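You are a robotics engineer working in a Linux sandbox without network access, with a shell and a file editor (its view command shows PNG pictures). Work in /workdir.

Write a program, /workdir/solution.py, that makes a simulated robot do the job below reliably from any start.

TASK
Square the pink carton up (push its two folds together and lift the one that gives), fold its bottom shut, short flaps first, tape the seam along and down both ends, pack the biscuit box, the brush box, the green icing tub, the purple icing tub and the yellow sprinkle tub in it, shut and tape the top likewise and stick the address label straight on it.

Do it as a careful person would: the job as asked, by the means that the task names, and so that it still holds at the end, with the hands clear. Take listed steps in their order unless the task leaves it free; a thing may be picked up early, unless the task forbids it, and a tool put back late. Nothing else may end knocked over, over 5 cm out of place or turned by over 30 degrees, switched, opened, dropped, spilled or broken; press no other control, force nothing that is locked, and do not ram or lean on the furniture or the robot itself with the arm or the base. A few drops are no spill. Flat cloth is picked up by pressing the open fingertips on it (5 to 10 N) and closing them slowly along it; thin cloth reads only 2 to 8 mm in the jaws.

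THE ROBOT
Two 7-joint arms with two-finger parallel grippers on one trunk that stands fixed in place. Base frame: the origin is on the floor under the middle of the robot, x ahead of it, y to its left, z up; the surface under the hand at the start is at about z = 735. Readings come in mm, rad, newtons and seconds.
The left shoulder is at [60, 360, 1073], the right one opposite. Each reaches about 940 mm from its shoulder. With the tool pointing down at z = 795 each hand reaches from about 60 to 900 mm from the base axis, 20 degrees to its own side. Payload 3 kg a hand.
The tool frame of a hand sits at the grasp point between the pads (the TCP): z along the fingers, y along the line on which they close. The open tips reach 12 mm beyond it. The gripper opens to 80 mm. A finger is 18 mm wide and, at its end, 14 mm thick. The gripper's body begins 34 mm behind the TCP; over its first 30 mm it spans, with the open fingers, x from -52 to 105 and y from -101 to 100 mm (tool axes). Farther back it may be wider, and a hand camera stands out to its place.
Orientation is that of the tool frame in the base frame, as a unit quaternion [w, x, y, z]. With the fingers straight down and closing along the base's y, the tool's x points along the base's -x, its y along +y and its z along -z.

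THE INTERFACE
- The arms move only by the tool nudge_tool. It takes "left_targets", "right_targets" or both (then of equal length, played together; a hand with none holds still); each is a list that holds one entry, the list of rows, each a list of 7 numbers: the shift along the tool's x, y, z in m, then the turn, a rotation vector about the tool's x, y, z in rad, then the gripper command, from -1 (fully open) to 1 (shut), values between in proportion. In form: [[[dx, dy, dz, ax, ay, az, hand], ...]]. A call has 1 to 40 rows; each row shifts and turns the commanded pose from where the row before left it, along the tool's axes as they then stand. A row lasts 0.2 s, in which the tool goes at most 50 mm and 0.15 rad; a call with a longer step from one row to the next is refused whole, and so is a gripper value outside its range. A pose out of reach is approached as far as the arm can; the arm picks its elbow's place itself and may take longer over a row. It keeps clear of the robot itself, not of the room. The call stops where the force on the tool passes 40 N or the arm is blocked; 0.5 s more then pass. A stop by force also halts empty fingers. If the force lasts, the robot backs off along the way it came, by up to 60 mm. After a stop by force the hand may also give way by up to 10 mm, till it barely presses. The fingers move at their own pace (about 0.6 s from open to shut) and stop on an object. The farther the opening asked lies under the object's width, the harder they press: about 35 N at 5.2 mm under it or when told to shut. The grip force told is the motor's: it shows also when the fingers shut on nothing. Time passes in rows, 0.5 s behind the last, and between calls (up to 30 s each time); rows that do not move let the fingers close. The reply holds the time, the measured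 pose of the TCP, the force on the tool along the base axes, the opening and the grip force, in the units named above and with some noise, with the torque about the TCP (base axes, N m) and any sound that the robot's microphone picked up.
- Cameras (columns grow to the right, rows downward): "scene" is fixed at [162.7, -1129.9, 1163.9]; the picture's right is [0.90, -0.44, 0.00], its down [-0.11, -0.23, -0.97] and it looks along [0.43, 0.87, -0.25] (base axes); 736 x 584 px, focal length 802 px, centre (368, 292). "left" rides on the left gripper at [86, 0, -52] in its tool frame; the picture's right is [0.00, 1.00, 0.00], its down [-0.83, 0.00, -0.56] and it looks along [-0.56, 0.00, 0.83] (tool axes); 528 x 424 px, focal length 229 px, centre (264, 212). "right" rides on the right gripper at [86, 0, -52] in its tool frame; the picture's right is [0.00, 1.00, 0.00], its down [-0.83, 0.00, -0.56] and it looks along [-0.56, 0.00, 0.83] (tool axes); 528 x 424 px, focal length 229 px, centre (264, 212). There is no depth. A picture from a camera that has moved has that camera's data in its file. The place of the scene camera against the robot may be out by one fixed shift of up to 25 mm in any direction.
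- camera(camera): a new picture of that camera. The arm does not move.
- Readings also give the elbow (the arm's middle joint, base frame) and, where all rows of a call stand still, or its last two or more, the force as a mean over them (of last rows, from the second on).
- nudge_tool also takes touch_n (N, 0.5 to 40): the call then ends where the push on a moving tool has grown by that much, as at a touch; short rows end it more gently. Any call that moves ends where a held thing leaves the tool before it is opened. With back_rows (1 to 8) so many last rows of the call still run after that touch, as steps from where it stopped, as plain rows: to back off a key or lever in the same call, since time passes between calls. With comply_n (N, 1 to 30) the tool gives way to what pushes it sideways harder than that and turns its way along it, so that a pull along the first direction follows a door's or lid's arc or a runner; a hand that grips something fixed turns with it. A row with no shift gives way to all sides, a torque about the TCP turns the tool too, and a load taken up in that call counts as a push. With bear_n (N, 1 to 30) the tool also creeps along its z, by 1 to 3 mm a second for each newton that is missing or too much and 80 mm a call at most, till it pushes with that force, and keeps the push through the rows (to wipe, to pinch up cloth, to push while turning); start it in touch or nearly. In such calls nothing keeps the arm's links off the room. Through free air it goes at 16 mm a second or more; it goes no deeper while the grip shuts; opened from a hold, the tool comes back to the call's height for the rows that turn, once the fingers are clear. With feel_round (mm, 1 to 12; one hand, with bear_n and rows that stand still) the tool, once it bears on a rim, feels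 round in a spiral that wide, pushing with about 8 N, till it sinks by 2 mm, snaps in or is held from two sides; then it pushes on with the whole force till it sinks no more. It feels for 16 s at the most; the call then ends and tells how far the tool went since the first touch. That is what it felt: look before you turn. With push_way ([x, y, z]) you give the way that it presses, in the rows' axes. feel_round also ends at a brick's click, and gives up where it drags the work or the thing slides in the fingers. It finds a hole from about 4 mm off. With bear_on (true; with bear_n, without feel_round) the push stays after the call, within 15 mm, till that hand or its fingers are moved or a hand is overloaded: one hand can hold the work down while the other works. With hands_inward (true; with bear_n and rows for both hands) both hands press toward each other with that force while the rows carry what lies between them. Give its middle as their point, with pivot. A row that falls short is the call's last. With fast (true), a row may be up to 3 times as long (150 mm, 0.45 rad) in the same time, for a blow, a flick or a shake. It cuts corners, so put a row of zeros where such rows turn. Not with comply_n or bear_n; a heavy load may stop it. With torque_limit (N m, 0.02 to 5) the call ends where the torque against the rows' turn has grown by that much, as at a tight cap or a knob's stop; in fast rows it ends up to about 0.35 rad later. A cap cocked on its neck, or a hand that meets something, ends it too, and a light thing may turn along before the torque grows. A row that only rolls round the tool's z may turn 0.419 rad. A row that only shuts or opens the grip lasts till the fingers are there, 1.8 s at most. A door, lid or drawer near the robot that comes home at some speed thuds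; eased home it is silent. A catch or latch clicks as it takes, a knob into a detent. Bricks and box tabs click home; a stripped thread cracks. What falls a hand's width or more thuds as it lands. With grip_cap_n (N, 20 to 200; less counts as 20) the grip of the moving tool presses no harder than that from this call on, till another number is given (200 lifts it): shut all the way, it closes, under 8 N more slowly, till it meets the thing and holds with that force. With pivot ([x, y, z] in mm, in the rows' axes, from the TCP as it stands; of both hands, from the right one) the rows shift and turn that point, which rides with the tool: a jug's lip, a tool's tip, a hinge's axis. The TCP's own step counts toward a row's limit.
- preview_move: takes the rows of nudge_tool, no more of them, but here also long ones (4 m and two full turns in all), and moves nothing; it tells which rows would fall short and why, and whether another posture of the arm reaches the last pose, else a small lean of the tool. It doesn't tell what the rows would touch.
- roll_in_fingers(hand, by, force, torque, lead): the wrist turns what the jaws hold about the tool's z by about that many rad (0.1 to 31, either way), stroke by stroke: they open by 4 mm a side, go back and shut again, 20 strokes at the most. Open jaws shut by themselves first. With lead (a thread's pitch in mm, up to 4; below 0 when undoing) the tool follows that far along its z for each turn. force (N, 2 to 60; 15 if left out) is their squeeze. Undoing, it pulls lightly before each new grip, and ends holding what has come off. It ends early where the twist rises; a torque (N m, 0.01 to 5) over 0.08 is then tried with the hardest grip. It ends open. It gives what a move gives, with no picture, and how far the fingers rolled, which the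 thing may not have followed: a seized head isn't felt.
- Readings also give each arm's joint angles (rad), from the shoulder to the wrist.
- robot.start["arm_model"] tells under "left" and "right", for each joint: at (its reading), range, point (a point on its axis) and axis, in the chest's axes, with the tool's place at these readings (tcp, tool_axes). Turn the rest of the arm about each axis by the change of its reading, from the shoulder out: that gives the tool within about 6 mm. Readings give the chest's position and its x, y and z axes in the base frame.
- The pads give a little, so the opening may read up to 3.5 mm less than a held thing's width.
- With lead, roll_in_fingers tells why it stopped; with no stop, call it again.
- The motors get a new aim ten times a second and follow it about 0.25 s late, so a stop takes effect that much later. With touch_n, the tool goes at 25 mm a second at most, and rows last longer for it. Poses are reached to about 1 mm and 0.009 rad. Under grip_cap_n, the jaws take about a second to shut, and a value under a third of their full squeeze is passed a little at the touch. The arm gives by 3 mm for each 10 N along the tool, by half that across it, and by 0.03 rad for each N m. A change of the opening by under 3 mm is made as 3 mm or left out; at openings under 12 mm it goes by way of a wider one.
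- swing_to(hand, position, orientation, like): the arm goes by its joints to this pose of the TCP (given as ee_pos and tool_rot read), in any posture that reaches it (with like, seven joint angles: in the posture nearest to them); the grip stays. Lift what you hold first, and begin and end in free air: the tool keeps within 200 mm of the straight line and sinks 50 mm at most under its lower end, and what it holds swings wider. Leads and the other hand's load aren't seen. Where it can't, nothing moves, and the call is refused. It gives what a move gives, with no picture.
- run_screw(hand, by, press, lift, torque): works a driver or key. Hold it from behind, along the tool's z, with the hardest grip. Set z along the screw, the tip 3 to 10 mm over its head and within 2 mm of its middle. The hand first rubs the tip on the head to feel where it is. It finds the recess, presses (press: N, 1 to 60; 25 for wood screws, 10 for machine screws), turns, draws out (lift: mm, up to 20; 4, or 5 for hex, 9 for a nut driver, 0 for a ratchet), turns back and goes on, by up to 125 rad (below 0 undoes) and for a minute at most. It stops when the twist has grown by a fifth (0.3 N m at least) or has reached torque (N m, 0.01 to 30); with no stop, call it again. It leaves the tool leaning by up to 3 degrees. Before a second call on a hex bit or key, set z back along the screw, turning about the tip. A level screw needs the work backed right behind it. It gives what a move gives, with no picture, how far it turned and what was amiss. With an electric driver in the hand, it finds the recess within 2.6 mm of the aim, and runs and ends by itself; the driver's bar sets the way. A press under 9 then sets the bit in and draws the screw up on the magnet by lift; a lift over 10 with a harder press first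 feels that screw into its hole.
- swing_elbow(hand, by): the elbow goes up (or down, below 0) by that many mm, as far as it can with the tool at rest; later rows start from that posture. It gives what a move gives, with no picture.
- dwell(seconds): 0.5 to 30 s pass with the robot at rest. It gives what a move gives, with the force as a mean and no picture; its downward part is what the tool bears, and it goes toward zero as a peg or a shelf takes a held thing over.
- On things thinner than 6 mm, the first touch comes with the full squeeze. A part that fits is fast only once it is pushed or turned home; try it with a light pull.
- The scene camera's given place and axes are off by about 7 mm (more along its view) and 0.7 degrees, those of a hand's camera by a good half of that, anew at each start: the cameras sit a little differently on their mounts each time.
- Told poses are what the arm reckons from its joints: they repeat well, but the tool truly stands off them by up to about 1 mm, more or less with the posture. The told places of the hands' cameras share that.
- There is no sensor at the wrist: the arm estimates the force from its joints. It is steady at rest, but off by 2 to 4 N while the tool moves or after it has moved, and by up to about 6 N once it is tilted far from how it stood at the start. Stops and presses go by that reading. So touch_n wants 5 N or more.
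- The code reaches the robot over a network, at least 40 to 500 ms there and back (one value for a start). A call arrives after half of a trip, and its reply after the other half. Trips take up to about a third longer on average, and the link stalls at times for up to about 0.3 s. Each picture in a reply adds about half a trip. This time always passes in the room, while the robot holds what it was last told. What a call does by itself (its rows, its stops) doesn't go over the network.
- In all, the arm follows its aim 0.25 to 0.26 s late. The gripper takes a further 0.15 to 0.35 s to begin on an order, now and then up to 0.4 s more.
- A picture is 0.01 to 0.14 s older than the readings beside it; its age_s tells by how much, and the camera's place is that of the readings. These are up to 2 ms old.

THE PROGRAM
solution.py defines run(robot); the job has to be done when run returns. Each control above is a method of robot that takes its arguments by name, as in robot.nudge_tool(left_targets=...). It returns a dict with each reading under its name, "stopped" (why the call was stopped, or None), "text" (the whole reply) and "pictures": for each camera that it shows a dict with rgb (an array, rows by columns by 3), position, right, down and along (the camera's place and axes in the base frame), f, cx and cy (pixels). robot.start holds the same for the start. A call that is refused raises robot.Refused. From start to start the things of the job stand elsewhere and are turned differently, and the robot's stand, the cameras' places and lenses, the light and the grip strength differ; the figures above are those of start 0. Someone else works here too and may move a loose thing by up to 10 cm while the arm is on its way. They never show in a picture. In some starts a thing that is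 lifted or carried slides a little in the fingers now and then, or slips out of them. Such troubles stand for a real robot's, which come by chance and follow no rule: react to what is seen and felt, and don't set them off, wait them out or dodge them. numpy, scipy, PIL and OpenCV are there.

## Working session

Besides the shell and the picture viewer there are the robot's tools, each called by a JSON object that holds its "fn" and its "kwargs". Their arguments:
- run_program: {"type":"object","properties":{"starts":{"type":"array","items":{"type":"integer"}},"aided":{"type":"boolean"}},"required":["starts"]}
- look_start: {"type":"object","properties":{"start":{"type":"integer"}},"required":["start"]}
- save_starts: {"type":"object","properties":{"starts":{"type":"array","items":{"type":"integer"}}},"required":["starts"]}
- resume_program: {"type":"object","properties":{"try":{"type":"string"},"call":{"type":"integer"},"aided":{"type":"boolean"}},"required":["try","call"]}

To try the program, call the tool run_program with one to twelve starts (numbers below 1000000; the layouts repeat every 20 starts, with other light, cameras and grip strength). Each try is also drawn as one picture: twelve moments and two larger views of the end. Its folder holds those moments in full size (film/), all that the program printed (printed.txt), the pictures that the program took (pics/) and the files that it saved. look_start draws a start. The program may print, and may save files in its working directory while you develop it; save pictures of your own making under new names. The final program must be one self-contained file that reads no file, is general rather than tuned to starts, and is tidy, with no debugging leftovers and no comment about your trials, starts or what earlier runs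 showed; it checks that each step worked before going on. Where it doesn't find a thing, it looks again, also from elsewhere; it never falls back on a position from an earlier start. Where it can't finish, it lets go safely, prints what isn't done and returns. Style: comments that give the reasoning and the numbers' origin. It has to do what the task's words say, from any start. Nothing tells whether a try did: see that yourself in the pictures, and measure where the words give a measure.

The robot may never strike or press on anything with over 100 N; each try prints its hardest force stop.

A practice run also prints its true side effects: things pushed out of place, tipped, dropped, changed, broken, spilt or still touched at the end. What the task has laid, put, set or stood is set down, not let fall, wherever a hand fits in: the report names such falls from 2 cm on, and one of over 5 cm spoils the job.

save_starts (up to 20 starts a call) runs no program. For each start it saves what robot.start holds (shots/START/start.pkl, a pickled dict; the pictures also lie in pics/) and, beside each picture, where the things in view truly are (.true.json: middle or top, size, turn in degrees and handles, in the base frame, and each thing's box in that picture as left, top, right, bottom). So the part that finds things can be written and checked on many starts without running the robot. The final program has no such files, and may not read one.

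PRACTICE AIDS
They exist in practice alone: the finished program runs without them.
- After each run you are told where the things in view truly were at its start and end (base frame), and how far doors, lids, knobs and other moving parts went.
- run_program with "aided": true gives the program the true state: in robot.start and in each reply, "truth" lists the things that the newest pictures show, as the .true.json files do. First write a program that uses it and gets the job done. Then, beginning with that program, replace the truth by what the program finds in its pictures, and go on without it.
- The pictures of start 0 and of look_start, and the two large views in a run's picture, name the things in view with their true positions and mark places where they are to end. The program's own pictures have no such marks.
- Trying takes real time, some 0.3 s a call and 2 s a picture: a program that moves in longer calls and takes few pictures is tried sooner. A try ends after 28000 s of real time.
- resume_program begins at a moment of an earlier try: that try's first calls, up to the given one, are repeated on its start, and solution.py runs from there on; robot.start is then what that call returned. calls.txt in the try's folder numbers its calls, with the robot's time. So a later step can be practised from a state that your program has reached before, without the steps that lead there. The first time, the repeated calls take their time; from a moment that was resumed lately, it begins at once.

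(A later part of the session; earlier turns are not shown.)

View /workdir/dev/ends103_scene.png

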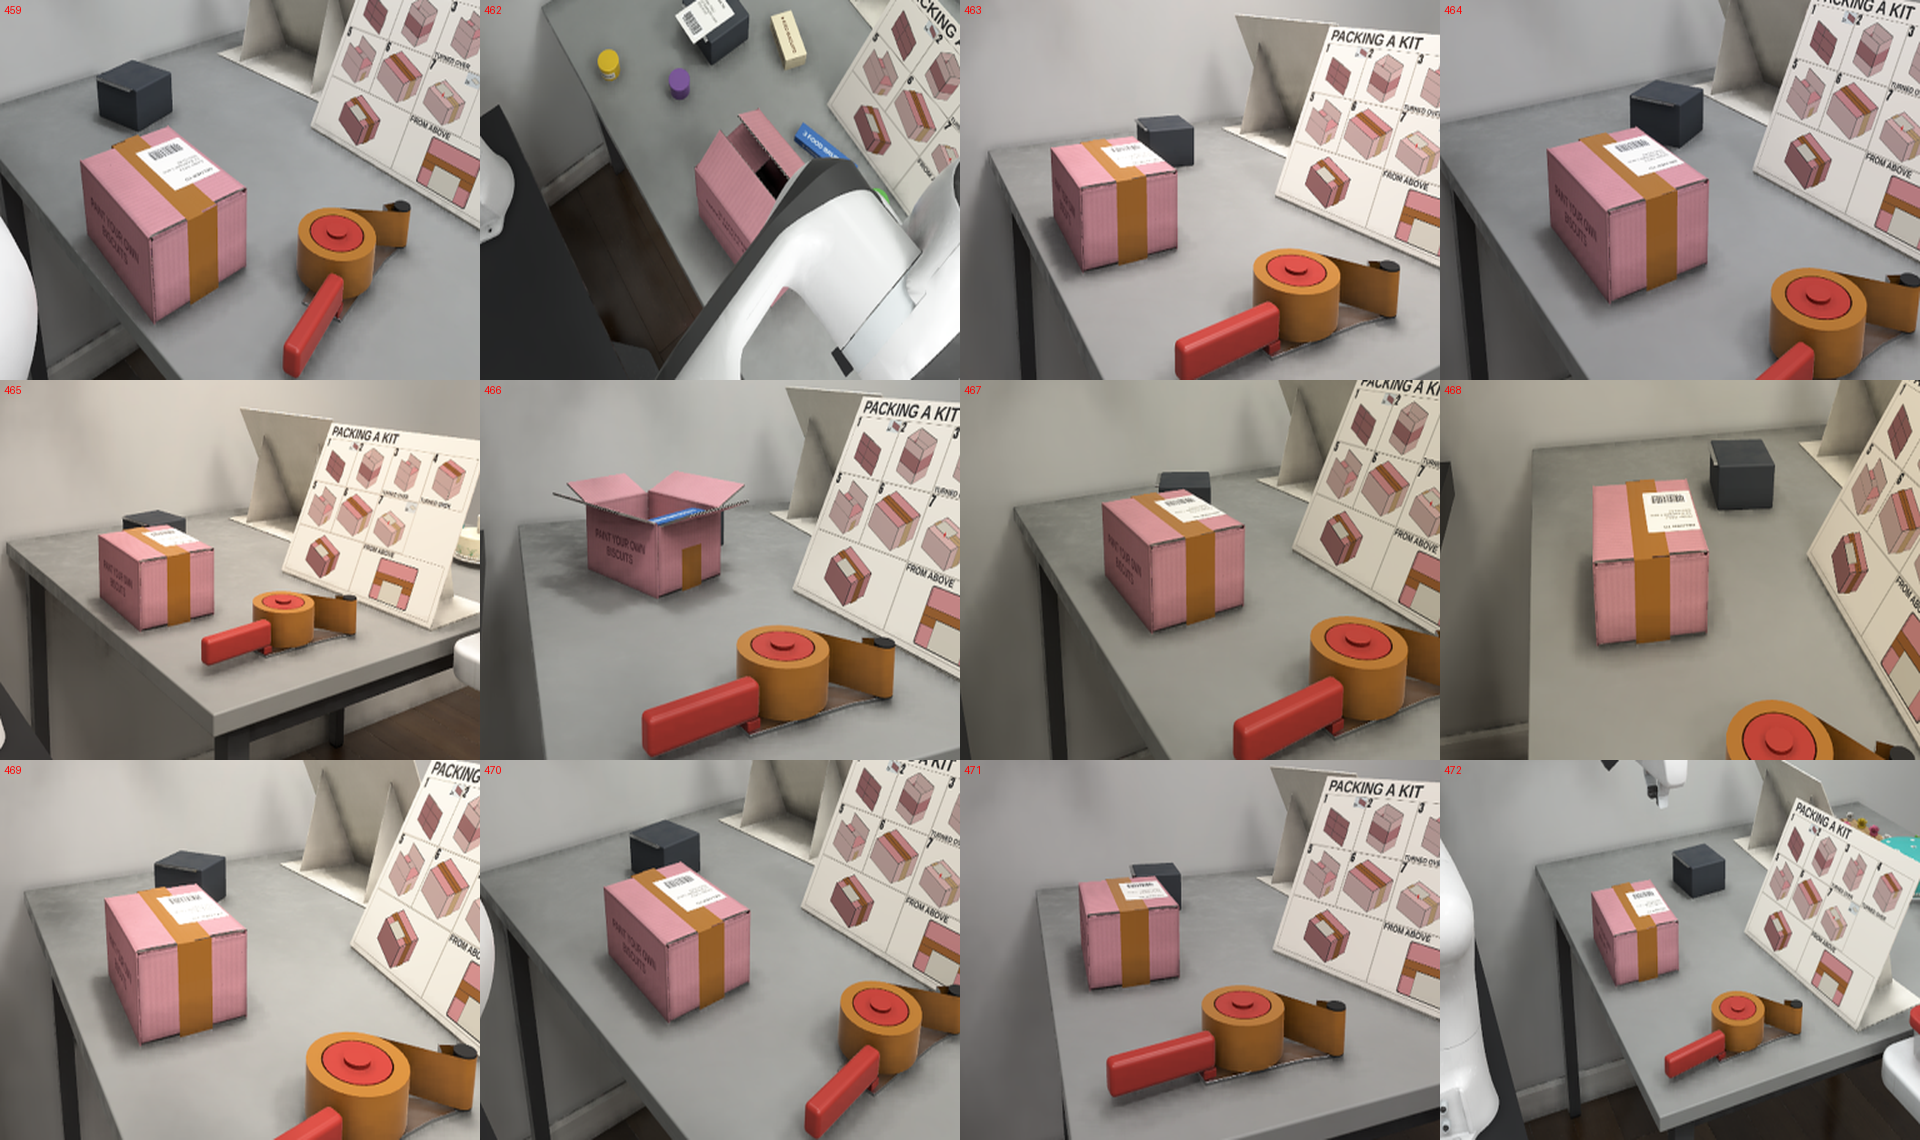

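View /workdir/dev/ends103_hand.png

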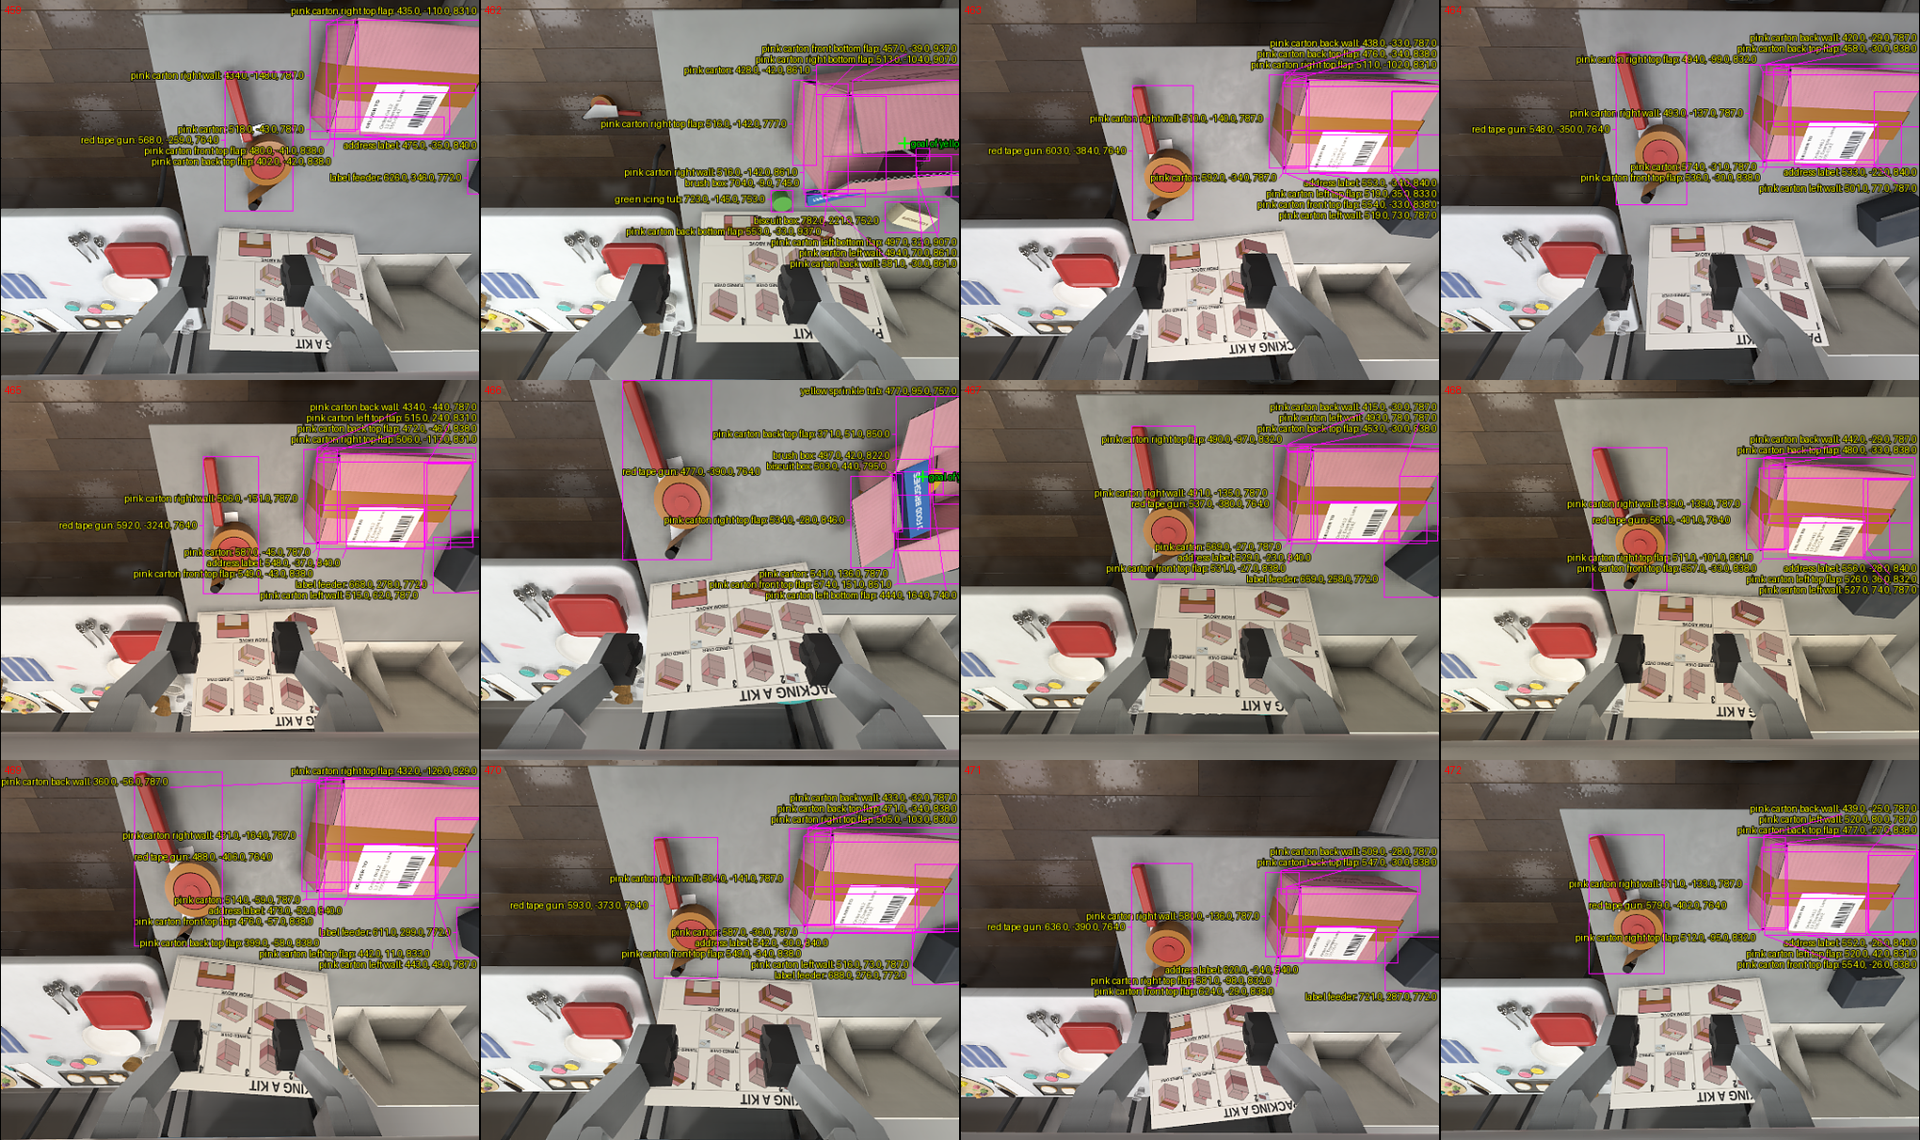

